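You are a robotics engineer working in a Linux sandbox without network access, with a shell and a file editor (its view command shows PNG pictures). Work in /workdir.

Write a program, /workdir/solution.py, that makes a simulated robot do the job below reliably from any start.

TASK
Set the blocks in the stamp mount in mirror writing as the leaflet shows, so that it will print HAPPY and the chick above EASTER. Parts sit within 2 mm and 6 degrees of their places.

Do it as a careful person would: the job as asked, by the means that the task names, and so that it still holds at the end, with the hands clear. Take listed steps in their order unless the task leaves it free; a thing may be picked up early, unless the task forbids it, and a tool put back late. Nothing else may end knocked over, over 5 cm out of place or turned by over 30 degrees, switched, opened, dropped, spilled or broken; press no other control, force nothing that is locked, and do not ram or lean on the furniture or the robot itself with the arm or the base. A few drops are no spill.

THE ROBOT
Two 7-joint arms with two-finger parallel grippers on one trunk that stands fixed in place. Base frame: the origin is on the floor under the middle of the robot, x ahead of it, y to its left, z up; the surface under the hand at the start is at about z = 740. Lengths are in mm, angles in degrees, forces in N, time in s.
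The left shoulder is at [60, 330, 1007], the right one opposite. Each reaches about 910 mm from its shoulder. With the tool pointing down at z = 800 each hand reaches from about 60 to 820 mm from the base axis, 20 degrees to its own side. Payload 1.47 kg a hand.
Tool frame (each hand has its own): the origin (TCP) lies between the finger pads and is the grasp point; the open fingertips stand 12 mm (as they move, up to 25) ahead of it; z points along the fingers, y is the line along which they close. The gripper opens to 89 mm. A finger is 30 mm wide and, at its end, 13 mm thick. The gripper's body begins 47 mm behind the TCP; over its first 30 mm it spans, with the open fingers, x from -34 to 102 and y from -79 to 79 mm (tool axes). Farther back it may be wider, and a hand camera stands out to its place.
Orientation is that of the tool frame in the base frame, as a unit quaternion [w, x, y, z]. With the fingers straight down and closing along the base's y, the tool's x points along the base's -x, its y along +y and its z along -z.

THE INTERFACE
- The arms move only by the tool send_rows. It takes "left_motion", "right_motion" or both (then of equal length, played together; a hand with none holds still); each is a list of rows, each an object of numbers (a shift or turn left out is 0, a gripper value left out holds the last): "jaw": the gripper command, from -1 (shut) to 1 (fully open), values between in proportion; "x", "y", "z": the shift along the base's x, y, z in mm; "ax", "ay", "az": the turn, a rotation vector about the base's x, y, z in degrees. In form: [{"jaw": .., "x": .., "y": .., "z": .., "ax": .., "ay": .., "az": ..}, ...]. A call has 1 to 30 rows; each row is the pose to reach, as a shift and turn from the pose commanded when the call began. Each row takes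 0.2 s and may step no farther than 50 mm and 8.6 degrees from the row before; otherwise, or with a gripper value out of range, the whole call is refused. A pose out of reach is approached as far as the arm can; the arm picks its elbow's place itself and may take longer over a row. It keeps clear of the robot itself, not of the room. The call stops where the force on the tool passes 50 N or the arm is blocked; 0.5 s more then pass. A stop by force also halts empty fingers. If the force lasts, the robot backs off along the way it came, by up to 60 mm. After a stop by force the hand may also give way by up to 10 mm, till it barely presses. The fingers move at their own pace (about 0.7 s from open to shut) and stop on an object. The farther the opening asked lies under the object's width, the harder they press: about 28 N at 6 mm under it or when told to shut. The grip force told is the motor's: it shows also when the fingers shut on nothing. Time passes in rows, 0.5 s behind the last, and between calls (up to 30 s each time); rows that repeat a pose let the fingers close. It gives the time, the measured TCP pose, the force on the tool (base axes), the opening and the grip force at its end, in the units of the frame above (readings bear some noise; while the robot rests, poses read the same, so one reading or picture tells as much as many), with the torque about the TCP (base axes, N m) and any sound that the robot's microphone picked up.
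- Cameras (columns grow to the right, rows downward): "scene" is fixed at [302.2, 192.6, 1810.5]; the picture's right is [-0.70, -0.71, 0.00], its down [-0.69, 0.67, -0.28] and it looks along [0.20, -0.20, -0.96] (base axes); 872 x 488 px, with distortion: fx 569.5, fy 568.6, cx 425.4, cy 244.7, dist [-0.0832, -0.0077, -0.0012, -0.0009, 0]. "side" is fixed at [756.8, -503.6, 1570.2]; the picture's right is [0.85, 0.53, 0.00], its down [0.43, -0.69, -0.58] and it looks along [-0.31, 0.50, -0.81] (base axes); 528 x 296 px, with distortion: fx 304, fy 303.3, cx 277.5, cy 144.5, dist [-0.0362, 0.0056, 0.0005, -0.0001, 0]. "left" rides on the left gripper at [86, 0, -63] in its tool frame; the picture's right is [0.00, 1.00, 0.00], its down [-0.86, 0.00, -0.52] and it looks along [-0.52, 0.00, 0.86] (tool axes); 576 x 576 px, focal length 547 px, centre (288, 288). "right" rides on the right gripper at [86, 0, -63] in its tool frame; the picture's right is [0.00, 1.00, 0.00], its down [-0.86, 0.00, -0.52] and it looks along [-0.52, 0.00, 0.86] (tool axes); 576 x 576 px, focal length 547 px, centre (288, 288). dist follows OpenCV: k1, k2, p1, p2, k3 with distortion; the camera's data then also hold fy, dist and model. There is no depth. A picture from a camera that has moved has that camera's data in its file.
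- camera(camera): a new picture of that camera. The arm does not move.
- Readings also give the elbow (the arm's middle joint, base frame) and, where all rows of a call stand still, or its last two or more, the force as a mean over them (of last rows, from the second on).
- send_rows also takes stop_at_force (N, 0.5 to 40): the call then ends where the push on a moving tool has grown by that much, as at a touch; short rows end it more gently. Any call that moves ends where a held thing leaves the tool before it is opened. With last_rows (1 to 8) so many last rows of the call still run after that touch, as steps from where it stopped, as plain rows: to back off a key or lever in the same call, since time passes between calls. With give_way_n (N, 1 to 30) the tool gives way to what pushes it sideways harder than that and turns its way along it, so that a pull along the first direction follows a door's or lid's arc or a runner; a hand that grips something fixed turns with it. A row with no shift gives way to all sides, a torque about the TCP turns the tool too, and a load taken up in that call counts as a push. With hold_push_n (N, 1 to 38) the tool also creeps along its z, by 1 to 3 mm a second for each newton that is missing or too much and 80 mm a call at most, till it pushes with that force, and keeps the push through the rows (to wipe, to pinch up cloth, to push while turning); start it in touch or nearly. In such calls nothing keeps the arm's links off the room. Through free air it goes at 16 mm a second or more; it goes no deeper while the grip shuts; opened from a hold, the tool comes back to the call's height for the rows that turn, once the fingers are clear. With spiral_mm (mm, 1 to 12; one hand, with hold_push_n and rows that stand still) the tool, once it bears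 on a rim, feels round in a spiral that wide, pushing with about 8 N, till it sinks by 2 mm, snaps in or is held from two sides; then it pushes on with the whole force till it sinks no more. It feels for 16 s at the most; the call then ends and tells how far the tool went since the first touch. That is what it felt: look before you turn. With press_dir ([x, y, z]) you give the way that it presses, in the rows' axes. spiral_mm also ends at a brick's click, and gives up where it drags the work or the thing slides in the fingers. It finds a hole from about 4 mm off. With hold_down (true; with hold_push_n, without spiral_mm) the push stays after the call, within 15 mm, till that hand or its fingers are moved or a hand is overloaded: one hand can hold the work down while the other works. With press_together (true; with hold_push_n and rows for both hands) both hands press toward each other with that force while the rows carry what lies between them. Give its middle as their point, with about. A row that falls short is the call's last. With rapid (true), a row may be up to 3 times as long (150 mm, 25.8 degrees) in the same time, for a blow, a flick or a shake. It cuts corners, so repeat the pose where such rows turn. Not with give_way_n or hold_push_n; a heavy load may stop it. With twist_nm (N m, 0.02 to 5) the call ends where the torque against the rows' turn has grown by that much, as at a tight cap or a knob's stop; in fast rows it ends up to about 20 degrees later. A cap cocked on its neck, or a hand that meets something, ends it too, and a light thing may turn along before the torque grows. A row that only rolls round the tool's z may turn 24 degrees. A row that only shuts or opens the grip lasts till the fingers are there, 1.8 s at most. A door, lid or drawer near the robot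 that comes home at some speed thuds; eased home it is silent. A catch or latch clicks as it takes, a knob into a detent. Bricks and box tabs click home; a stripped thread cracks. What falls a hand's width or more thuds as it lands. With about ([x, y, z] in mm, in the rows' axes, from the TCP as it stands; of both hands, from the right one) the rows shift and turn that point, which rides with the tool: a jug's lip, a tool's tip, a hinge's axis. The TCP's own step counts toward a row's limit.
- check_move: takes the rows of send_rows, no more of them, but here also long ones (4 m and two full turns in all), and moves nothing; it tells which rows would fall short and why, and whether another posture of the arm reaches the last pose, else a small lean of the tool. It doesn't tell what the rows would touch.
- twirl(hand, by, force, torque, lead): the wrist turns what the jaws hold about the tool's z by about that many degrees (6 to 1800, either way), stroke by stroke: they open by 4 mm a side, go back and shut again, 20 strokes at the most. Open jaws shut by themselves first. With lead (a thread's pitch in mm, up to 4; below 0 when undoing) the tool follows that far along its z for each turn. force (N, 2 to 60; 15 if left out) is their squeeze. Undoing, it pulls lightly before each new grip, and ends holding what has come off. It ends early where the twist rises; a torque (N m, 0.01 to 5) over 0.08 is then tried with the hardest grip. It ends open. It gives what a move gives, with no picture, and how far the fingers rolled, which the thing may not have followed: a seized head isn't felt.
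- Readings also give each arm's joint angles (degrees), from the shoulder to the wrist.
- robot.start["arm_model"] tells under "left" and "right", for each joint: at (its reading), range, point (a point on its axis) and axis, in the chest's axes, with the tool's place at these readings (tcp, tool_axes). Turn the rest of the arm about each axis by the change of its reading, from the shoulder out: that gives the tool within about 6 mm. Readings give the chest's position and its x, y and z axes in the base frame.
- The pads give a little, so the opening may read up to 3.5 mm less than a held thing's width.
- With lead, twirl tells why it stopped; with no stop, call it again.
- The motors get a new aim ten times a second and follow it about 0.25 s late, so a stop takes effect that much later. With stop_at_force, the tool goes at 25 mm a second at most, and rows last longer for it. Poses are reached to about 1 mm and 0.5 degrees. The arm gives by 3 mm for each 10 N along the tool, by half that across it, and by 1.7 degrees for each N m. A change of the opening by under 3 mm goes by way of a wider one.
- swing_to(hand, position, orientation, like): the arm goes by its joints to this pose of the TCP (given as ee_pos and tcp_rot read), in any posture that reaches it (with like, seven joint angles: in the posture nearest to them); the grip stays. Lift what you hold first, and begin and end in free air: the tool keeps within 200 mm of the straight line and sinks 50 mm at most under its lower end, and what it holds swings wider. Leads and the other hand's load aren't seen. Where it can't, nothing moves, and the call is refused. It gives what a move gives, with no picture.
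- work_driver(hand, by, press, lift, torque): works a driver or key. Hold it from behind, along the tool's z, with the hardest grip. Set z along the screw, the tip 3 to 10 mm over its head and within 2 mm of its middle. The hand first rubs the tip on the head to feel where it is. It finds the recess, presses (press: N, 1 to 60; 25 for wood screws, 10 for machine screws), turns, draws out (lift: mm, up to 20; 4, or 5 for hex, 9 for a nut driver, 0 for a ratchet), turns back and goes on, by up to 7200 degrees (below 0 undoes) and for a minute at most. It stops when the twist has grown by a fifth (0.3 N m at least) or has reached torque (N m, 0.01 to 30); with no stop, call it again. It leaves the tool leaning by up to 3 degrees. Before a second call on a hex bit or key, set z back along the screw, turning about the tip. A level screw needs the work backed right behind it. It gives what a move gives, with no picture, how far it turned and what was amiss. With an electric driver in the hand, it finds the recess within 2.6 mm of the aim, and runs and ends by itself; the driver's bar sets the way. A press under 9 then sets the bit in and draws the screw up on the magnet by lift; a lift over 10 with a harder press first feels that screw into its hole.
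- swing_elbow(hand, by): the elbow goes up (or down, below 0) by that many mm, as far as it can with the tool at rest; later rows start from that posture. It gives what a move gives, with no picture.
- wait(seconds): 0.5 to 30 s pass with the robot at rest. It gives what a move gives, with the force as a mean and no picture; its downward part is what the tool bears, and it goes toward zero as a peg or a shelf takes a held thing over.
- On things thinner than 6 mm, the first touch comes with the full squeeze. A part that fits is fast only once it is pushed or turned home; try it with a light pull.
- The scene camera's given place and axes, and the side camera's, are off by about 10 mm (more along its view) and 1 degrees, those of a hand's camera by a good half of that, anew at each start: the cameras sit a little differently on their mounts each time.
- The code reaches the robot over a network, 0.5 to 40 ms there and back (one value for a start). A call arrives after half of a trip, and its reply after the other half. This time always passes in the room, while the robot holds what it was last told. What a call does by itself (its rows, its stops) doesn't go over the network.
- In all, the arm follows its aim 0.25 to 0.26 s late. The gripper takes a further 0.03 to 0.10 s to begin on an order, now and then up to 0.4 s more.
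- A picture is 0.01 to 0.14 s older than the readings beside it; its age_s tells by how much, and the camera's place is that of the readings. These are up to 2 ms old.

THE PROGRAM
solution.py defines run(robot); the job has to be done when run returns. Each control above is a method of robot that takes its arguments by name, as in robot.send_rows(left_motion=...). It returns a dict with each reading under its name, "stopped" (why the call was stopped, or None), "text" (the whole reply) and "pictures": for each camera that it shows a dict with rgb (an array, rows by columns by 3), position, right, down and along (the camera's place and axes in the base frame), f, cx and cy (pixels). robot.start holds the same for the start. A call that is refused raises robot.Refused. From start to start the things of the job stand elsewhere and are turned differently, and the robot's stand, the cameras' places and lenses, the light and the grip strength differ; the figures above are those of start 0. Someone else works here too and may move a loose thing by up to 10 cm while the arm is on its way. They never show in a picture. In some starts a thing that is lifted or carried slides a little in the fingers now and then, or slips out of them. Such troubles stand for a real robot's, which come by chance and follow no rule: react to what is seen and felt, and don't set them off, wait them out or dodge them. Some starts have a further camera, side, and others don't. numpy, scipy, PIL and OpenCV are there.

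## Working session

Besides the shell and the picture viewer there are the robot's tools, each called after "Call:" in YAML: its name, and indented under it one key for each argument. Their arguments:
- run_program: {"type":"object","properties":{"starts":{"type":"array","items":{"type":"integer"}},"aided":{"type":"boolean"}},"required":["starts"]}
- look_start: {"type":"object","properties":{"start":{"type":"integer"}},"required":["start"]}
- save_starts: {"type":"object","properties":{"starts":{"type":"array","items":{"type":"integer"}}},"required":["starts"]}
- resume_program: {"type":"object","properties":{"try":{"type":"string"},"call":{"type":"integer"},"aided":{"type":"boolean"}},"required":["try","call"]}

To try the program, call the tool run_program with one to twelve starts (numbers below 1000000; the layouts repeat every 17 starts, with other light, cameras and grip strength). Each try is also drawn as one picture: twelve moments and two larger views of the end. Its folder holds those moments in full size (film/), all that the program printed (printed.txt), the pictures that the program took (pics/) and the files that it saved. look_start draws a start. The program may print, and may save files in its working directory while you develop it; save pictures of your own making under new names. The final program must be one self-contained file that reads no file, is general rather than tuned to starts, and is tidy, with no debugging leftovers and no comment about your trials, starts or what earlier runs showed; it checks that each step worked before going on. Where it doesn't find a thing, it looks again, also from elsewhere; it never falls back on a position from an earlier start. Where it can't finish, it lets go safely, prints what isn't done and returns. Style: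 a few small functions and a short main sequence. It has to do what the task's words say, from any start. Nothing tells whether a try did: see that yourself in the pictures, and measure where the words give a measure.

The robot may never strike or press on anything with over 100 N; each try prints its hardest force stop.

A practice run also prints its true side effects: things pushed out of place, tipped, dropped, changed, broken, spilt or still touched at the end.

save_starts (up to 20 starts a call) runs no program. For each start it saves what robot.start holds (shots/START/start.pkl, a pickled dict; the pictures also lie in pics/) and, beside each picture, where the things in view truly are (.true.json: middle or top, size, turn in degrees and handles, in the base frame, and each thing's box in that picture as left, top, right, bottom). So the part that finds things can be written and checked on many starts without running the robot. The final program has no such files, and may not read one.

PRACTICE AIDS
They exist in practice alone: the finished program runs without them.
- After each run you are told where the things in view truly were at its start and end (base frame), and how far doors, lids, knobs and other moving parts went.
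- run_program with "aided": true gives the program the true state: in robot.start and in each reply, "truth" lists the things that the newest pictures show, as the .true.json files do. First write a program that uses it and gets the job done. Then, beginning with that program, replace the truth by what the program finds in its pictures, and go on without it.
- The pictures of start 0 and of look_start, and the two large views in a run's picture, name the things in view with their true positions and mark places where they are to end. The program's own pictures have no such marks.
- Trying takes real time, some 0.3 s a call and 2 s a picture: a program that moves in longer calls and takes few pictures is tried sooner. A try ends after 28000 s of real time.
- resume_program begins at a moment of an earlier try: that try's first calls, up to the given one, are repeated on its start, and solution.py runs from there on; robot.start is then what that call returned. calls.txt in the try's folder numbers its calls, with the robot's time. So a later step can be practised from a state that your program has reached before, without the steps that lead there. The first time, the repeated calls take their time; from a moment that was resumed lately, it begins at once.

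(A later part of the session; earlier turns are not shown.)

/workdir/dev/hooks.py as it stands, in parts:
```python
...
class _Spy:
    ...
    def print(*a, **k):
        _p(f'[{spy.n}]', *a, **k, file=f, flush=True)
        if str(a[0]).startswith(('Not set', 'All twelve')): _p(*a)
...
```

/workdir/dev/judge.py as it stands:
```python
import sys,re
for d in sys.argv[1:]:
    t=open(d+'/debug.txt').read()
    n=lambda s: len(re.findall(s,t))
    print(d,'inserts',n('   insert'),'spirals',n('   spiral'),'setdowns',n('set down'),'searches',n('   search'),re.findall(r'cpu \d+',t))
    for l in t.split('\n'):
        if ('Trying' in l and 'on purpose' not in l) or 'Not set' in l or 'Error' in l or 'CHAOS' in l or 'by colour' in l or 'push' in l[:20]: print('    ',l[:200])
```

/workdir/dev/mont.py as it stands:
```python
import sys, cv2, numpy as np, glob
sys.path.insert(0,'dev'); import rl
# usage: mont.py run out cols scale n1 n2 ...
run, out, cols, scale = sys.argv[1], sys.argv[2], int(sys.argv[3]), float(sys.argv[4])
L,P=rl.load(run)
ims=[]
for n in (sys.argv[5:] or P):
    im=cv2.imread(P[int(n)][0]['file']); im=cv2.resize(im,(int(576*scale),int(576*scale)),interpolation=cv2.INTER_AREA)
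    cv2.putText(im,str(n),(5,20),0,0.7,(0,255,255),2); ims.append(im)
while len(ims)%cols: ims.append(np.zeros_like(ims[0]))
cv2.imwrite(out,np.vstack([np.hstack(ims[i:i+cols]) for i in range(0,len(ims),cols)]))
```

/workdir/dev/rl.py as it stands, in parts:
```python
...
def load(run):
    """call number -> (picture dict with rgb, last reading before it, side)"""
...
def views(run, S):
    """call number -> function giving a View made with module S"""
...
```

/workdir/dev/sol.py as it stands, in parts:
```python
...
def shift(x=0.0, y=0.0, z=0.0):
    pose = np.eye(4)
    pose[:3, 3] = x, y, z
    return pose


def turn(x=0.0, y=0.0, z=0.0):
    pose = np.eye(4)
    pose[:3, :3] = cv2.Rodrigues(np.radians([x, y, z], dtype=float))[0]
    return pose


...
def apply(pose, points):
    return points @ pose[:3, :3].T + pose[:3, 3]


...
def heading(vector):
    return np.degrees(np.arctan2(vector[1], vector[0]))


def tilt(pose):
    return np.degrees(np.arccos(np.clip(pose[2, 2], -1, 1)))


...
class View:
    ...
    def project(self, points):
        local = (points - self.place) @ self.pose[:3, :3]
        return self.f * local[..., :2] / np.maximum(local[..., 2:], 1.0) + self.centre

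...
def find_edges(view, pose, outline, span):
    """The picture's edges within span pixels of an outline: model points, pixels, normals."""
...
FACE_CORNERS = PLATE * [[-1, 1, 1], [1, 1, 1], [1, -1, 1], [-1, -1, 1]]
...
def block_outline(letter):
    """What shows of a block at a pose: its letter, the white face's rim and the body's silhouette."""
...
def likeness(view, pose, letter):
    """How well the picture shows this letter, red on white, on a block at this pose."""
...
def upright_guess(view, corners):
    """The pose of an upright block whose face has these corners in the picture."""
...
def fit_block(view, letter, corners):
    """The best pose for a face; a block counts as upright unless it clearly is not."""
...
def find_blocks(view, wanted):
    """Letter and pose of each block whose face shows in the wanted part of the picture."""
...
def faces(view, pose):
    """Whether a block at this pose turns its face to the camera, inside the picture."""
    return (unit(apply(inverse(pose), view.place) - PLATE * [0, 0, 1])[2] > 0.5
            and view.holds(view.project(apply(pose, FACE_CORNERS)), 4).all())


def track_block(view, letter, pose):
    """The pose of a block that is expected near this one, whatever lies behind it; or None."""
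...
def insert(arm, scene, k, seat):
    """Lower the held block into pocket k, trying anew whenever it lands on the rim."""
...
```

```bash
cd /workdir && python3 dev/judge.py runs/011_start*; grep -h calibrated runs/011_start*/debug.txt
```

```text
runs/011_start2 inserts 1 spirals 0 setdowns 0 searches 1 ['cpu 998']
     [78] CHAOS H [ 458.9 -145.5  859. ] ([441.0, -148.0, 802.0], -60.0, 0)
     [104] Trying again, as there is no room to take hold of H.
     [104] Trying again, as there is no room to take hold of H.
     [104] Trying again, as there is no room to take hold of H.
     [104] Trying again, as there is no room to take hold of H.
     [104] Trying again, as there is no room to take hold of H.
     [104] Trying again, as there is no room to take hold of H.
     [104] Trying again, as there is no room to take hold of H.
     [104] Trying again, as there is no room to take hold of H.
     [104] Trying again, as there is no room to take hold of H.
     [104] Trying again, as there is no room to take hold of H.
     [104] Trying again, as there is no room to take hold of H.
     [104] Trying again, as there is no room to take hold of H.
     [104] Trying again, as there is no room to take hold of H.
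     [104] Trying again, as there is no room to take hold of H.
     [104] Trying again, as there is no room to take hold of H.
     [104] Trying again, as there is no room to take hold of H.
     [104] Trying again, as there is no room to take hold of H.
     [104] Trying again, as there is no room to take hold of H.
     [104] Trying again, as there is no room to take hold of H.
     [104] Trying again, as there is no room to take hold of H.
     [104] Trying again, as there is no room to take hold of H.
     [104] Trying again, as there is no room to take hold of H.
     [104] Trying again, as there is no room to take hold of H.
     [104] Trying again, as there is no room to take hold of H.
     [104] Trying again, as there is no room to take hold of H.
     [104] Trying again, as there is no room to take hold of H.
     [104] Trying again, as there is no room to take hold of H.
     [104] Trying again, as there is no room to take hold of H.
     [104] Trying again, as there is no room to take hold of H.
     [104] Trying again, as there is no room to take hold of H.
     [104] Trying again, as there is no room to take hold of H.
     [104] Trying again, as there is no room to take hold of H.
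     [104] Trying again, as there is no room to take hold of H.
     [104] Trying again, as there is no room to take hold of H.
     [104] Trying again, as there is no room to take hold of H.
     [104] Trying again, as there is no room to take hold of H.
     [104] Trying again, as there is no room to take hold of H.
     [104] Trying again, as there is no room to take hold of H.
     [104] Trying again, as there is no room to take hold of H.
     [104] Trying again, as there is no room to take hold of H.
     [104] Trying again, as there is no room to take hold of H.
     [104] Trying again, as there is no room to take hold of H.
     [104] Trying again, as there is no room to take hold of H.
     [104] Trying again, as there is no room to take hold of H.
     [104] Trying again, as there is no room to take hold of H.
     [104] Trying again, as there is no room to take hold of H.
     [104] Trying again, as there is no room to take hold of H.
     [104] Trying again, as there is no room to take hold of H.
     [104] Trying again, as there is no room to take hold of H.
     [104] Trying again, as there is no room to take hold of H.
     [104] Trying again, as there is no room to take hold of H.
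     [104] Trying again, as there is no room to take hold of H.
     [104] Trying again, as there is no room to take hold of H.
     [104] Trying again, as there is no room to take hold of H.
     [104] Trying again, as there is no room to take hold of H.
     [104] Trying again, as there is no room to take hold of H.
     [104] Trying again, as there is no room to take hold of H.
     [104] Trying again, as there is no room to take hold of H.
     [104] Trying again, as there is no room to take hold of H.
     [104] Trying again, as there is no room to take hold of H.
     [104] Trying again, as there is no room to take hold of H.
     [104] Trying again, as there is no room to take hold of H.
     [104] Trying again, as there is no room to take hold of H.
     [104] Trying again, as there is no room to take hold of H.
     [104] Trying again, as there is no room to take hold of H.
     [104] Trying again, as there is no room to take hold of H.
     [104] Trying again, as there is no room to take hold of H.
     [104] Trying again, as there is no room to take hold of H.
     [104] Trying again, as there is no room to take hold of H.
     [104] Trying again, as there is no room to take hold of H.
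     [104] Trying again, as there is no room to take hold of H.
     [104] Trying again, as there is no room to take hold of H.
     [104] Trying again, as there is no room to take hold of H.
     [104] Trying again, as there is no room to take hold of H.
     [104] Trying again, as there is no room to take hold of H.
     [104] Trying again, as there is no room to take hold of H.
     [104] Trying again, as there is no room to take hold of H.
     [104] Trying again, as there is no room to take hold of H.
     [104] Trying again, as there is no room to take hold of H.
     [104] Trying again, as there is no room to take hold of H.
     [104] Trying again, as there is no room to take hold of H.
     [104] Trying again, as there is no room to take hold of H.
     [104] Trying again, as there is no room to take hold of H.
     [104] Trying again, as there is no room to take hold of H.
     [104] Trying again, as there is no room to take hold of H.
     [104] Trying again, as there is no room to take hold of H.
     [104] Trying again, as there is no room to take hold of H.
     [104] Trying again, as there is no room to take hold of H.
     [104] Trying again, as there is no room to take hold of H.
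     [104] Trying again, as there is no room to take hold of H.
     [104] Trying again, as there is no room to take hold of H.
     [104] Trying again, as there is no room to take hold of H.
     [104] Trying again, as there is no room to take hold of H.
     [104] Trying again, as there is no room to take hold of H.
     [104] Trying again, as there is no room to take hold of H.
     [104] Trying again, as there is no room to take hold of H.
     [104] Trying again, as there is no room to take hold of H.
     [104] Trying again, as there is no room to take hold of H.
     [104] Trying again, as there is no room to take hold of H.
     [104] Trying again, as there is no room to take hold of H.
     [104] Trying again, as there is no room to take hold of H.
     [104] Trying again, as there is no room to take hold of H.
     [104] Trying again, as there is no room to take hold of H.
     [104] Trying again, as there is no room to take hold of H.
     [104] Trying again, as there is no room to take hold of H.
     [104] Trying again, as there is no room to take hold of H.
     [104] Trying again, as there is no room to take hold of H.
     [104] Trying again, as there is no room to take hold of H.
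     [104] Trying again, as there is no room to take hold of H.
     [104] Trying again, as there is no room to take hold of H.
     [104] Trying again, as there is no room to take hold of H.
     [104] Trying again, as there is no room to take hold of H.
     [104] Trying again, as there is no room to take hold of H.
     [104] Trying again, as there is no room to take hold of H.
     [104] Trying again, as there is no room to take hold of H.
     [104] Trying again, as there is no room to take hold of H.
     [104] Trying again, as there is no room to take hold of H.
     [104] Trying again, as there is no room to take hold of H.
     [104] Trying again, as there is no room to take hold of H.
     [104] Trying again, as there is no room to take hold of H.
     [104] Trying again, as there is no room to take hold of H.
     [104] Trying again, as there is no room to take hold of H.
     [104] Trying again, as there is no room to take hold of H.
     [104] Trying again, as there is no room to take hold of H.
     [104] Trying again, as there is no room to take hold of H.
     [104] Trying again, as there is no room to take hold of H.
     [104] Trying again, as there is no room to take hold of H.
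     [104] Trying again, as there is no room to take hold of H.
     [104] Trying again, as there is no room to take hold of H.
     [104] Trying again, as there is no room to take hold of H.
     [104] Trying again, as there is no room to take hold of H.
     [104] Trying again, as there is no room to take hold of H.
     [104] Trying again, as there is no room to take hold of H.
     [104] Trying again, as there is no room to take hold of H.
     [104] Trying again, as there is no room to take hold of H.
     [104] Trying again, as there is no room to take hold of H.
     [104] Trying again, as there is no room to take hold of H.
     [104] Trying again, as there is no room to take hold of H.
     [104] Trying again, as there is no room to take hold of H.
     [104] Trying again, as there is no room to take hold of H.
     [104] Trying again, as there is no room to take hold of H.
     [104] Trying again, as there is no room to take hold of H.
     [104] Trying again, as there is no room to take hold of H.
     [104] Trying again, as there is no room to take hold of H.
     [104] Trying again, as there is no room to take hold of H.
     [104] Trying again, as there is no room to take hold of H.
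     [104] Trying again, as there is no room to take hold of H.
     [104] Trying again, as there is no room to take hold of H.
     [104] Trying again, as there is no room to take hold of H.
     [104] Trying again, as there is no room to take hold of H.
     [104] Trying again, as there is no room to take hold of H.
     [104] Trying again, as there is no room to take hold of H.
     [104] Trying again, as there is no room to take hold of H.
     [104] Trying again, as there is no room to take hold of H.
     [104] Trying again, as there is no room to take hold of H.
     [104] Trying again, as there is no room to take hold of H.
     [104] Trying again, as there is no room to take hold of H.
     [104] Trying again, as there is no room to take hold of H.
     [104] Trying again, as there is no room to take hold of H.
     [104] Trying again, as there is no room to take hold of H.
     [104] Trying again, as there is no room to take hold of H.
     [104] Trying again, as there is no room to take hold of H.
     [104] Trying again, as there is no room to take hold of H.
     [104] Trying again, as there is no room to take hold of H.
     [104] Trying again, as there is no room to take hold of H.
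     [104] Trying again, as there is no room to take hold of H.
     [107] Not set: H (pocket 1), A (pocket 2), P (pocket 3), P (pocket 4), Y (pocket 5), * (pocket 6), E (pocket 7), A (pocket 8), S (pocket 9), T (pocket 10), E (pocket 11), R (pocket 12)
runs/011_start3 inserts 2 spirals 0 setdowns 1 searches 739 ['cpu 3918']
     [82] CHAOS H [433.9  13.8 860. ] ([447.0, 27.0, 802.0], 109.0, 0)
     [116] CHAOS A [422.   58.7 857.9] ([406.0, 97.0, 802.0], -110.0, 0)
     [152] CHAOS P [433.   76.3 861.7] ([426.0, 63.0, 796.0], 2.0, 114)
     [177]    by colour P [426.    69.3  796.79] [426.05  65.01 796.82] 0.68 [1.7  1.31 0.   0.  ] [28, 63, 152, 117]
     [181] Trying again, as A is not where it was.
     [197] Trying again, as the left hand did not get to its goal: fell short.
     [213] Trying again, as the left hand did not get to its goal: fell short.
     [229] Trying again, as the left hand did not get to its goal: fell short.
     [245] Trying again, as the left hand did not get to its goal: fell short.
     [261] Trying again, as the left hand did not get to its goal: fell short.
     [277] Trying again, as the left hand did not get to its goal: fell short.
     [293] Trying again, as the left hand did not get to its goal: fell short.
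     [324] Trying again, as A is not between the fingers.
     [351]    by colour A [303.24 168.93 789.79] [309.78 188.24 785.37] 0.4 [0.12 0.11 0.   0.  ] [87, 88, 93, 92]
     [405] Trying again, as A is not where it was.
     [430]    by colour A [425.15  16.01 796.79] [425.85  33.09 786.36] 0.31 [0.   0.35 0.   0.  ] [0, 90, 180, 90]
     [479] Trying again, as A is not where it was.
     [503]    by colour A [418.86  29.82 796.79] [426.16  33.54 787.09] 0.32 [0.43 0.   0.35 0.  ] [90, 0, 90, 180]
     [503]    by colour Y [271.86  64.82 761.79] [264.34  66.29 758.05] 0.35 [0.   0.   0.   0.56] [20, 84, 160, 96]
     [560] Trying again, as A is not where it was.
     [585]    by colour A [425.42  15.8  796.79] [426.17  31.67 785.46] 0.31 [0.   0.33 0.   0.24] [0, 90, 180, 90]
     [639] Trying again, as A is not where it was.
     [665]    by colour A [418.13  29.45 796.79] [426.95  31.95 785.41] 0.31 [0.2  0.   0.44 0.  ] [90, 0, 90, 180]
     [720] Trying again, as A is not where it was.
     [747]    by colour A [418.45  29.85 796.79] [428.21  33.72 785.05] 0.31 [0.   0.11 0.   0.04] [0, 90, 180, 90]
     [747]    by colour Y [271.45  64.85 761.79] [264.68  62.23 760.67] 0.34 [0.04 0.   0.   0.42] [20, 72, 160, 108]
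     [799] Trying again, as A is not where it was.
     [823]    by colour A [425.3   15.7  796.79] [426.17  27.8  790.11] 0.31 [0.   0.16 0.   0.29] [91, 90, 89, 90]
     [874] Trying again, as A is not where it was.
     [901]    by colour A [425.13  15.88 796.79] [426.46  33.2  787.24] 0.31 [0.29 0.   0.52 0.  ] [90, 0, 90, 180]
     [954] Trying again, as A is not where it was.
     [981]    by colour A [425.08  15.76 796.79] [425.86  27.72 791.07] 0.31 [ 0.   -0.15  0.    0.23] [90, 89, 90, 91]
     [1032] Trying again, as A is not where it was.
     [1050] Trying again, as the left hand did not get to its goal: fell short.
     [1066] Trying again, as the left hand did not get to its goal: fell short.
     [1082] Trying again, as the left hand did not get to its goal: fell short.
     [1098] Trying again, as the left hand did not get to its goal: fell short.
     [1114] Trying again, as the left hand did not get to its goal: fell short.
     [1130] Trying again, as the left hand did not get to its goal: fell short.
     [1146] Trying again, as the left hand did not get to its goal: fell short.
     [1162] Trying again, as the left hand did not get to its goal: fell short.
     [1178] Trying again, as the left hand did not get to its goal: fell short.
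     [1194] Trying again, as the left hand did not get to its goal: fell short.
     [1210] Trying again, as the left hand did not get to its goal: fell short.
     [1233] Trying again, as A is not between the fingers.
     [1262]    by colour A [305.9  174.32 789.79] [309.25 193.13 786.68] 0.41 [0.   0.13 0.08 0.  ] [110, 90, 70, 90]
     [1314] Trying again, as A is not where it was.
     [1338]    by colour A [425.05  16.03 796.79] [426.36  28.7  790.06] 0.31 [0.37 0.   0.2  0.  ] [91, 85, 89, 95]
     [1388] Trying again, as A is not where it was.
     [1413]    by colour A [425.41  15.62 796.79] [425.89  30.97 785.15] 0.31 [0.   0.   0.   0.31] [0, 90, 180, 90]
     [1462] Trying again, as A is not where it was.
     [1486]    by colour A [425.49  15.5  796.79] [426.76  28.18 789.09] 0.31 [0.1  0.   0.32 0.  ] [90, 84, 90, 96]
     [1539] Trying again, as A is not where it was.
     [1566]    by colour A [425.31  15.99 796.79] [426.52  33.33 785.92] 0.32 [0.28 0.   0.42 0.  ] [90, 180, 90, 0]
     [1617] Trying again, as A is not where it was.
     [1645]    by colour A [425.31  15.9  796.79] [426.02  32.19 784.98] 0.31 [0.   0.09 0.   0.31] [176, 90, 4, 90]
     [1698] Trying again, as A is not where it was.
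     [1725]    by colour A [425.06  16.18 796.79] [425.79  33.49 786.  ] 0.32 [0.   0.36 0.   0.  ] [0, 90, 180, 90]
     [1780] Trying again, as A is not where it was.
     [1806]    by colour A [418.33  30.18 796.79] [427.31  34.06 785.38] 0.3 [0.18 0.   0.46 0.  ] [90, 180, 90, 0]
     [1856] Trying again, as A is not where it was.
     [1881]    by colour A [425.29  15.85 796.79] [426.36  31.19 785.12] 0.31 [0.24 0.   0.37 0.  ] [90, 180, 90, 0]
     [1938] Trying again, as A is not where it was.
     [1956] Trying again, as the left hand did not get to its goal: fell short.
     [1972] Trying again, as the left hand did not get to its goal: fell short.
     [1988] Trying again, as the left hand did not get to its goal: fell short.
     [2004] Trying again, as the left hand did not get to its goal: fell short.
     [2020] Trying again, as the left hand did not get to its goal: fell short.
     [2036] Trying again, as the left hand did not get to its goal: fell short.
     [2052] Trying again, as the left hand did not get to its goal: fell short.
     [2068] Trying again, as the left hand did not get to its goal: fell short.
     [2084] Trying again, as the left hand did not get to its goal: fell short.
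     [2100] Trying again, as the left hand did not get to its goal: fell short.
     [2120] Trying again, as A is not where it was.
     [2147]    by colour A [305.65 174.24 789.79] [308.14 195.47 786.23] 0.42 [0.07 0.11 0.   0.  ] [67, 89, 113, 91]
     [2179] Trying again, as A is not where it was.
     [2205]    by colour A [429.49  10.04 796.79] [426.19  28.16 789.94] 0.31 [0.15 0.   0.25 0.  ] [88, 93, 92, 87]
     [2257] Trying again, as A is not where it was.
     [2284]    by colour A [418.48  29.89 796.79] [426.93  33.55 785.38] 0.3 [0.45 0.   0.17 0.  ] [90, 180, 90, 0]
     [2335] Trying again, as A is not where it was.
     [2359]    by colour A [419.29  29.78 796.79] [426.01  33.53 786.56] 0.32 [0.   0.36 0.   0.07] [0, 90, 180, 90]
     [2359]    by colour Y [272.29  64.78 761.79] [263.6   65.45 762.48] 0.34 [0.   0.   0.88 0.15] [82, 70, 98, 110]
     [2415] Trying again, as A is not where it was.
     [2441]    by colour A [418.47  29.64 796.79] [427.67  33.24 786.95] 0.31 [0.69 0.   0.14 0.  ] [90, 180, 90, 0]
     [2492] Trying again, as A is not where it was.
     [2518]    by colour A [418.54  29.86 796.79] [426.67  33.84 786.1 ] 0.3 [0.44 0.   0.2  0.  ] [90, 0, 90, 180]
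     [2570] Trying again, as A is not where it was.
     [2594]    by colour A [425.57  16.17 796.79] [426.23  32.6  784.89] 0.32 [0.   0.22 0.   0.34] [176, 90, 4, 90]
     [2648] Trying again, as A is not where it was.
     [2675]    by colour A [425.41  15.79 796.79] [426.06  28.65 790.12] 0.31 [0.   0.1  0.   0.29] [85, 89, 95, 91]
     [2738] Trying again, as A is not where it was.
     [2750] Trying again, as there is no room to take hold of A.
     [2750] Trying again, as there is no room to take hold of A.
     [2750] Trying again, as there is no room to take hold of A.
     [2750] Trying again, as there is no room to take hold of A.
     [2750] Trying again, as there is no room to take hold of A.
     [2750] Trying again, as there is no room to take hold of A.
     [2750] Trying again, as there is no room to take hold of A.
     [2750] Trying again, as there is no room to take hold of A.
     [2750] Trying again, as there is no room to take hold of A.
     [2750] Trying again, as there is no room to take hold of A.
     [2750] Trying again, as there is no room to take hold of A.
     [2750] Trying again, as there is no room to take hold of A.
     [2750] Trying again, as there is no room to take hold of A.
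     [2750] Trying again, as there is no room to take hold of A.
     [2750] Trying again, as there is no room to take hold of A.
     [2750] Trying again, as there is no room to take hold of A.
     [2750] Trying again, as there is no room to take hold of A.
     [2750] Trying again, as there is no room to take hold of A.
     [2750] Trying again, as there is no room to take hold of A.
     [2750] Trying again, as there is no room to take hold of A.
     [2750] Trying again, as there is no room to take hold of A.
     [2750] Trying again, as there is no room to take hold of A.
     [2750] Trying again, as there is no room to take hold of A.
     [2750] Trying again, as there is no room to take hold of A.
     [2750] Trying again, as there is no room to take hold of A.
     [2750] Trying again, as there is no room to take hold of A.
     [2750] Trying again, as there is no room to take hold of A.
     [2750] Trying again, as there is no room to take hold of A.
     [2750] Trying again, as there is no room to take hold of A.
     [2750] Trying again, as there is no room to take hold of A.
     [2750] Trying again, as there is no room to take hold of A.
     [2750] Trying again, as there is no room to take hold of A.
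     [2750] Trying again, as there is no room to take hold of A.
     [2750] Trying again, as there is no room to take hold of A.
     [2750] Trying again, as there is no room to take hold of A.
     [2750] Trying again, as there is no room to take hold of A.
     [2750] Trying again, as there is no room to take hold of A.
     [2750] Trying again, as there is no room to take hold of A.
     [2750] Trying again, as there is no room to take hold of A.
     [2750] Trying again, as there is no room to take hold of A.
     [2750] Trying again, as there is no room to take hold of A.
     [2750] Trying again, as there is no room to take hold of A.
     [2750] Trying again, as there is no room to take hold of A.
     [2750] Trying again, as there is no room to take hold of A.
     [2750] Trying again, as there is no room to take hold of A.
     [2750] Trying again, as there is no room to take hold of A.
     [2750] Trying again, as there is no room to take hold of A.
     [2750] Trying again, as there is no room to take hold of A.
     [2750] Trying again, as there is no room to take hold of A.
     [2750] Trying again, as there is no room to take hold of A.
     [2750] Trying again, as there is no room to take hold of A.
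     [2750] Trying again, as there is no room to take hold of A.
     [2750] Trying again, as there is no room to take hold of A.
     [2750] Trying again, as there is no room to take hold of A.
     [2750] Trying again, as there is no room to take hold of A.
     [2750] Trying again, as there is no room to take hold of A.
     [2750] Trying again, as there is no room to take hold of A.
     [2750] Trying again, as there is no room to take hold of A.
     [2750] Trying again, as there is no room to take hold of A.
     [2750] Trying again, as there is no room to take hold of A.
     [2750] Trying again, as there is no room to take hold of A.
     [2750] Trying again, as there is no room to take hold of A.
     [2750] Trying again, as there is no room to take hold of A.
     [2750] Trying again, as there is no room to take hold of A.
     [2750] Trying again, as there is no room to take hold of A.
     [2750] Trying again, as there is no room to take hold of A.
     [2750] Trying again, as there is no room to take hold of A.
     [2750] Trying again, as there is no room to take hold of A.
     [2750] Trying again, as there is no room to take hold of A.
     [2750] Trying again, as there is no room to take hold of A.
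     [2750] Trying again, as there is no room to take hold of A.
     [2750] Trying again, as there is no room to take hold of A.
     [2750] Trying again, as there is no room to take hold of A.
     [2750] Trying again, as there is no room to take hold of A.
     [2750] Trying again, as there is no room to take hold of A.
     [2750] Trying again, as there is no room to take hold of A.
     [2750] Trying again, as there is no room to take hold of A.
     [2750] Trying again, as there is no room to take hold of A.
     [2750] Trying again, as there is no room to take hold of A.
     [2750] Trying again, as there is no room to take hold of A.
     [2750] Trying again, as there is no room to take hold of A.
     [2750] Trying again, as there is no room to take hold of A.
     [2750] Trying again, as there is no room to take hold of A.
     [2750] Trying again, as there is no room to take hold of A.
     [2750] Trying again, as there is no room to take hold of A.
     [2750] Trying again, as there is no room to take hold of A.
     [2750] Trying again, as there is no room to take hold of A.
     [2750] Trying again, as there is no room to take hold of A.
     [2750] Trying again, as there is no room to take hold of A.
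     [2750] Trying again, as there is no room to take hold of A.
     [2750] Trying again, as there is no room to take hold of A.
     [2750] Trying again, as there is no room to take hold of A.
     [2750] Trying again, as there is no room to take hold of A.
     [2750] Trying again, as there is no room to take hold of A.
     [2750] Trying again, as there is no room to take hold of A.
     [2750] Trying again, as there is no room to take hold of A.
     [2750] Trying again, as there is no room to take hold of A.
     [2750] Trying again, as there is no room to take hold of A.
     [2750] Trying again, as there is no room to take hold of A.
     [2750] Trying again, as there is no room to take hold of A.
     [2750] Trying again, as there is no room to take hold of A.
     [2750] Trying again, as there is no room to take hold of A.
     [2750] Trying again, as there is no room to take hold of A.
     [2750] Trying again, as there is no room to take hold of A.
     [2750] Trying again, as there is no room to take hold of A.
     [2750] Trying again, as there is no room to take hold of A.
     [2750] Trying again, as there is no room to take hold of A.
     [2750] Trying again, as there is no room to take hold of A.
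     [2756] Not set: P (pocket 3), P (pocket 4), Y (pocket 5), * (pocket 6), E (pocket 7), A (pocket 8), S (pocket 9), T (pocket 10), E (pocket 11), R (pocket 12)
[28] calibrated right [ 4.49 -1.89 -3.19  0.25 -0.11 -0.19  0.22] [450.99 -75.23 785.91] [-0.01  0.27  0.02] 0.21 6 [1. 1. 1. 1. 1. 1. 1.]
[58] calibrated left [ 4.89  0.91 -1.68 -0.04  0.08  0.52  0.11] [450.8  -75.   785.84] [-0.17  0.19  0.07] 0.2 7 [1. 1. 1. 1. 1. 1. 1.]
[30] calibrated right [ 2.01 -9.83  2.01 -0.54 -0.22 -0.01  0.11] [401.09  75.1  786.1 ] [ 0.05  0.15 -0.07] 0.14 6 [1. 1. 1. 1. 1. 1. 1.]
[60] calibrated left [ 3.48 -4.39  3.43  0.03  0.35  0.14  0.3 ] [401.17  75.19 785.79] [ 0.1   0.22 -0.04] 0.33 7 [0.97 0.98 1.   1.   0.97 0.97 0.98]
```

```bash
cd /workdir && grep -v calibrated runs/011_start2/debug.txt | head -22 | cut -c1-190; echo; awk -F'[][]' '$2>=130 && $2<=330' runs/011_start3/debug.txt | grep -v "   search" | cut -c1-190 | head -40; python3 dev/mont.py runs/011_start2 v/m1.png 4 0.7 $(python3 -c "
import sys; sys.path.insert(0,'dev'); import rl
L,P=rl.load('runs/011_start2'); print(*[n for n in P if n>80][-4:])"); python3 dev/mont.py runs/011_start3 v/m2.png 4 0.7 $(python3 -c "
import sys; sys.path.insert(0,'dev'); import rl
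L,P=rl.load('runs/011_start3'); print(*[n for n in P if 153<n<195][:12])"); python3 -c "
import cv2,numpy as np
cv2.imwrite('v/m.png',np.vstack([cv2.imread('v/m1.png'),cv2.imread('v/m2.png')]))"
```

```text
[65] leaflet [805.51  -6.49 857.49] missing []
[71] H 0 right [ 357.72 -166.14  762.84] 2 0 cost 0.7 0.0 direct True [-25.2 -25.   54.9 151.1  28.2  47.4   5. ]
[74]    grip 27.1 [-0.12  0.84  0.16]
[78] CHAOS H [ 458.9 -145.5  859. ] ([441.0, -148.0, 802.0], -60.0, 0)
[78] Trying again, as H was dropped on purpose.
[83]    search [ 458.9  -145.5   772.84] 90 []
[87] H 0 right [ 440.78 -147.41  800.84] -60 0 cost 0.7 0.0 direct True [-58.7 -39.5  81.5 136.   40.3  53.9  54.5]
[90]    grip 26.8 [ 0.62 -0.29  0.26]
[94]    free [-0.88  0.18 28.45] [-0.29  0.18  0.09] [ 0.26  0.17 -0.31] 0.89
[94]    hold [-0.81  0.23 28.36] slid [-0.22  0.23  0.  ] [ 0.   -0.   -0.53] 0.89 0.9
[94]    mount [-0.03  0.38 -0.  ] 0.91 [-0.   -0.   -0.06]
[97]    free [-0.58  0.21 28.22] [ 0.24 -0.01 -0.14] [ 0.12  0.35 -0.06] 0.88
[97]    hold [-0.79  0.24 28.36] slid [ 0.03  0.01 -0.  ] [ 0.    0.   -0.15] 0.88 0.92
[97]    mount [ 0.01  0.49 -0.  ] 0.92 [-0.   -0.   -0.11]
[99]    insert [-0.02  0.    0.18] [ -0.12   0.2  -15.02] tool [-0.26  0.11]
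[104]    mount [0.08 0.4  0.  ] 0.96 [ 0.   -0.   -0.11]
[104] Trying again, as there is no room to take hold of H.
[104] Trying again, as there is no room to take hold of H.
[104] Trying again, as there is no room to take hold of H.
[104] Trying again, as there is no room to take hold of H.
[104] Trying again, as there is no room to take hold of H.
[104] Trying again, as there is no room to take hold of H.

[131]    free [ 2.92 -0.22 32.31] [-0.13 -0.22  3.82] [-0.19  0.27  0.19] 0.87
[131]    hold [ 2.92 -0.22 32.31] slid [-0.13 -0.22  3.82] [-0.19  0.27  0.19] 0.87 0.91
[131]    mount [ 0.37 -0.57 -0.  ] 0.88 [ 0.   -0.    0.03]
[134]    free [ 2.58 -0.29 32.4 ] [-0.33 -0.06  0.09] [ 0.1  -0.69  0.01] 0.84
[134]    hold [ 2.86 -0.27 32.31] slid [-0.05 -0.04 -0.  ] [-0.   -0.   -0.06] 0.84 0.91
[134]    mount [ 0.2  -0.54 -0.  ] 0.74 [0.  0.  0.1]
[136]    insert [0.47 0.56 1.64] [ -0.03   0.66 -15.06] tool [-0.48  0.05]
[141]    mount [ 0.41 -0.41 -0.  ] 0.86 [ 0.   -0.    0.02]
[144] P 2 left [553.64 360.46 762.79] 72 0 cost 0.7 0.4 direct True [ 46.2  19.5 -52.2 120.   20.5  49.6  55.7]
[147]    grip 27.1 [ 1.06  0.4  -0.09]
[152] CHAOS P [433.   76.3 861.7] ([426.0, 63.0, 796.0], 2.0, 114)
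[152] Trying again, as P was dropped on purpose.
[177]    by colour P [426.    69.3  796.79] [426.05  65.01 796.82] 0.68 [1.7  1.31 0.   0.  ] [28, 63, 152, 117]
[181] Trying again, as A is not where it was.
[197] Trying again, as the left hand did not get to its goal: fell short.
[213] Trying again, as the left hand did not get to its goal: fell short.
[229] Trying again, as the left hand did not get to its goal: fell short.
[245] Trying again, as the left hand did not get to its goal: fell short.
[261] Trying again, as the left hand did not get to its goal: fell short.
[277] Trying again, as the left hand did not get to its goal: fell short.
[293] Trying again, as the left hand did not get to its goal: fell short.
[321] A None left [443.24  35.93 800.21] -92 5 cost 25.0 7.3 direct False [ 12.2  62.2  33.7  47.4  -8.2 112.5  38.2]
[324]    grip 12.4 [ 0.11 -0.33  1.25]
[324] Trying again, as A is not between the fingers.
```

View /workdir/v/m.png

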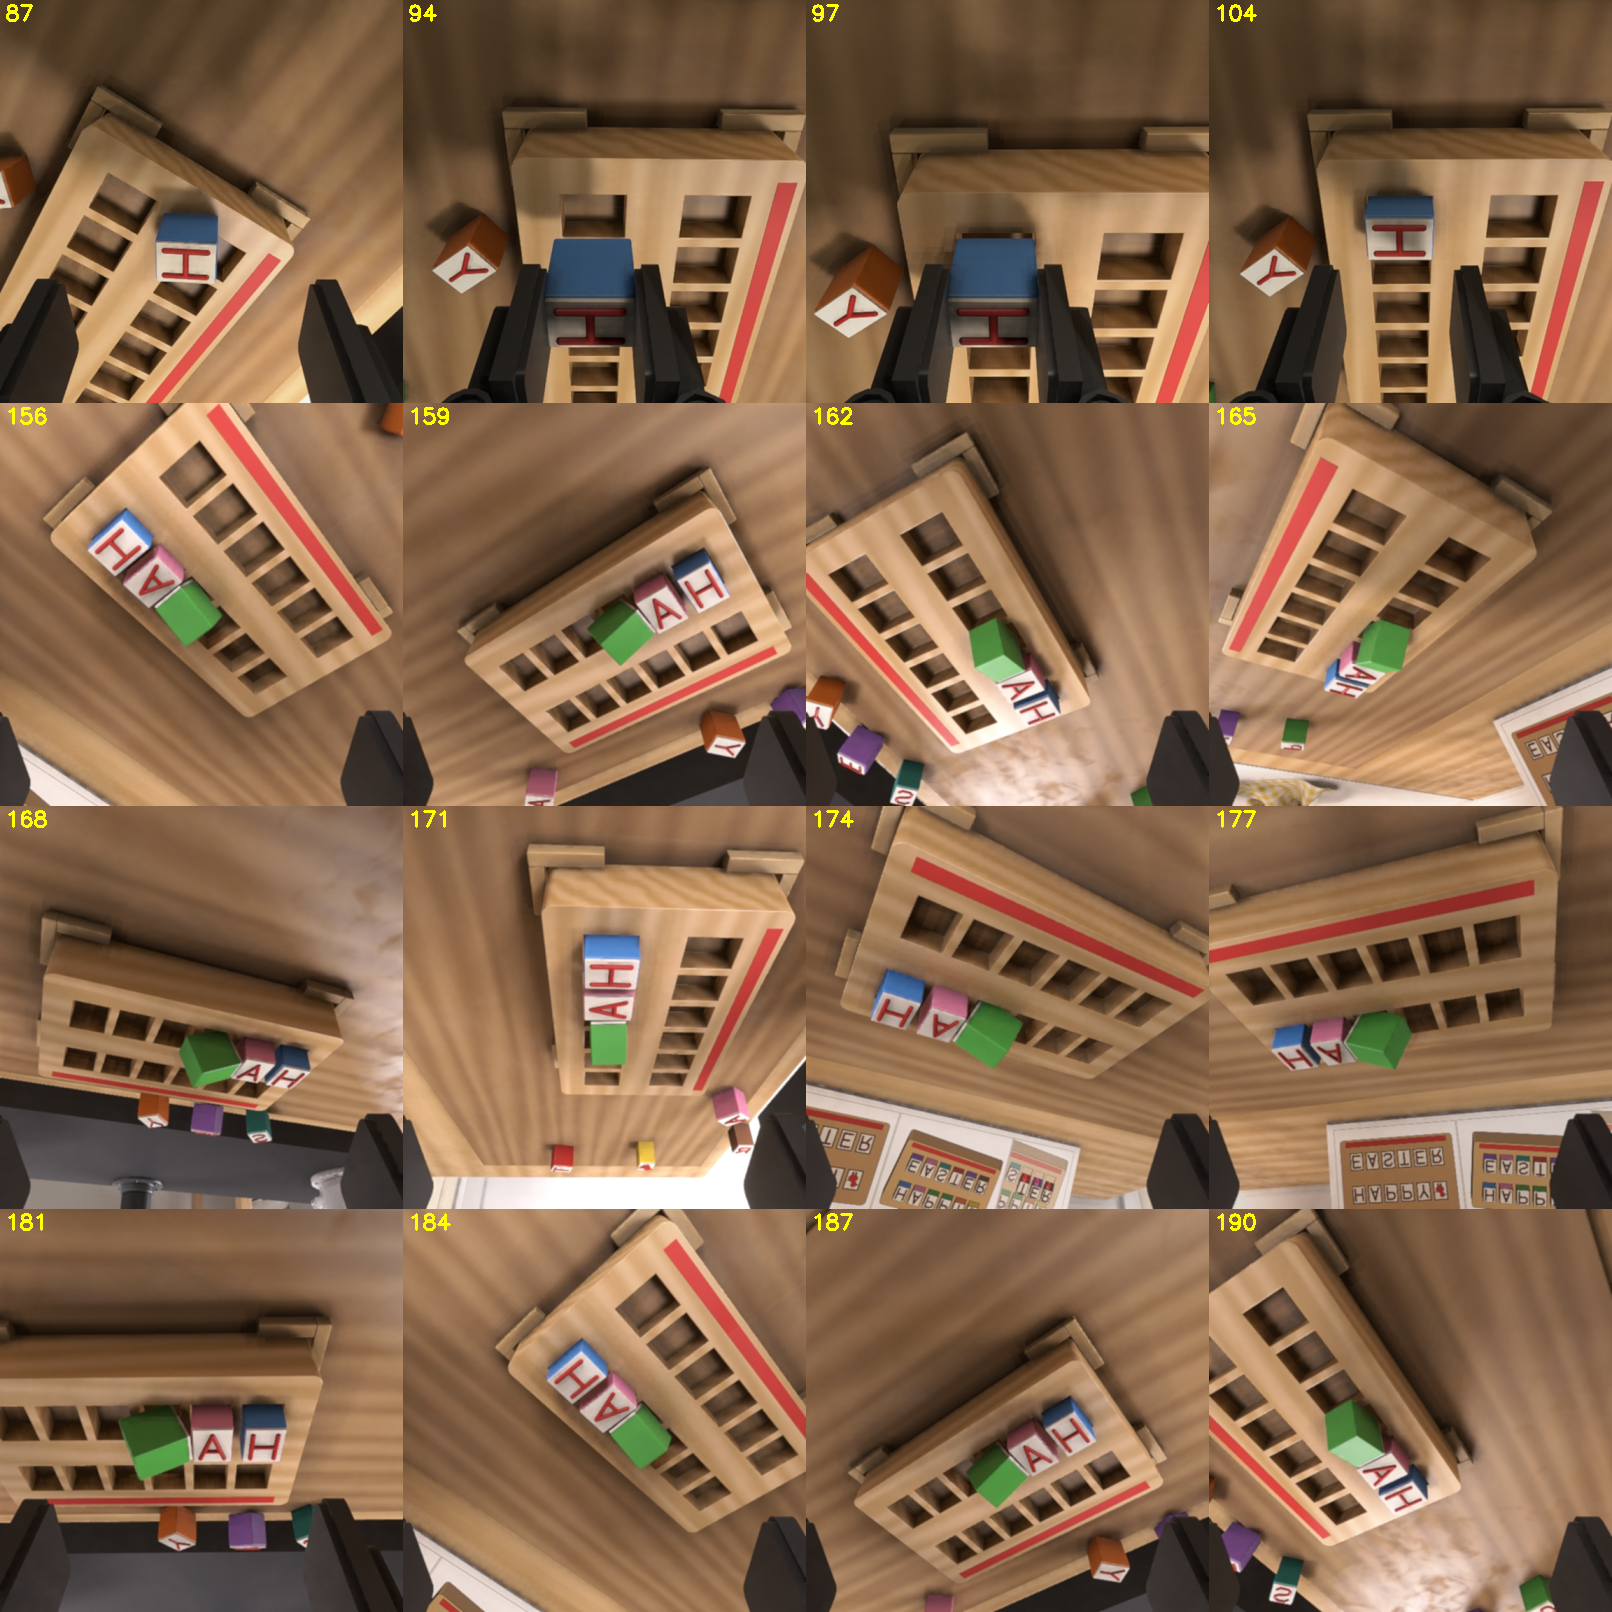

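```bash
cd /workdir && cp dev/sol.py dev/sol_011.py && python3 - <<'E'
import sys; sys.path.insert(0,'dev'); import rl, numpy as np, sol, time
from sol import *
np.set_printoptions(precision=2, suppress=True, linewidth=200)
L,P,get=rl.views('runs/011_start2',sol)
v=get(104)
t=time.time(); f=find_blocks(v,lambda p:True); print(time.time()-t)
for l,p in f: print(l,p[:3,3],tilt(p),heading(p[:3,0]))
seat=shift(477,-142.5,787.84)@turn(z=90)
print(likeness(v,seat,'H'),faces(v,seat))
t=time.time(); p=track_block(v,'H',seat); print(time.time()-t, p)
c=v.project(apply(seat,FACE_CORNERS))
print(upright_guess(v,c)[:3,3])
sup,p=fit_block(v,'H',c); print(sup,p[:3,3],tilt(p))
o=block_outline('H')(v,seat); e=find_edges(v,seat,o,3)
im=cv2.resize(v.rgb[230:400,190:360].astype(np.uint8)[...,::-1],None,fx=5,fy=5,interpolation=cv2.INTER_CUBIC)
for q in v.project(apply(seat,o[:,:3])): cv2.circle(im,tuple(((q-[190,230]+.5)*5).astype(int)),2,(0,255,0),-1)
for q in e[1]: cv2.circle(im,tuple(((q-[190,230]+.5)*5).astype(int)),2,(0,255,255),-1)
cv2.imwrite('v/o.png',im)
L,P=rl.load('runs/011_start3')
for n,name,k,r in L[192:197]:
    print(n,name,r.get('left_ee_pos'),r.get('left_joint angles'),r['text'][:300] if n==197 else '', len(k.get('left_motion',[])), k.get('left_motion',[0])[-1])
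E
```

```text
0.8272788524627686
Y [ 542.5  -102.8   762.19] 0.001767938880687524 127.64155419547428
H [ 476.78 -134.97  780.34] 6.371546671890781 -89.67814615400299
0.9363021545882944 True
0.34348392486572266 [[   0.     -1.      0.    476.58]
 [   1.      0.      0.   -142.41]
 [  -0.      0.      1.    788.19]
 [   0.      0.      0.      1.  ]]
[ 477.   -142.5   787.84]
0.8983505154639175 [ 476.58 -142.41  788.19] 0.00039604055470891987
193 camera None None  0 0
194 send_rows [543.2, 76.2, 904.5] [160.6, -46.6, -119.0, 84.1, -23.6, 83.7, 59.5]  14 {'x': 145.32524690186443, 'y': -57.2498100995397, 'z': 0.23679940520992204, 'ax': -0.05942654386666712, 'ay': 0.027514372174985025, 'az': -102.64147652048462}
195 wait [542.9, 75.4, 904.4] [160.8, -46.6, -119.0, 84.1, -23.6, 83.7, 59.6]  0 0
196 camera None None  0 0
197 send_rows [489.1, -0.7, 906.9] [175.1, -70.7, -89.6, 73.7, -63.1, 113.5, 25.5] t: 329.7
left_ee_pos: [489.1, -0.7, 906.9]
left_tcp_rot: [-0.066, 0.905, -0.389, -0.157]
left_ft_force: [0.7, -0.1, 0.4]
left_torque: [-0.03, 0.0, -0.02]
left_finger_gap: 88.8
left_gripper_force: 0.1
left_joint angles: [175.1, -70.7, -89.6, 73.7, -63.1, 113.5, 25.5]
left_elbow: [338.7, 301.1, 1104.0 15 {'x': -94.90795427328936, 'y': -129.6304367871005, 'z': 0.416799405209872, 'ax': -0.07525337876697115, 'ay': -0.004695686450632357, 'az': -106.9261501915012}
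```

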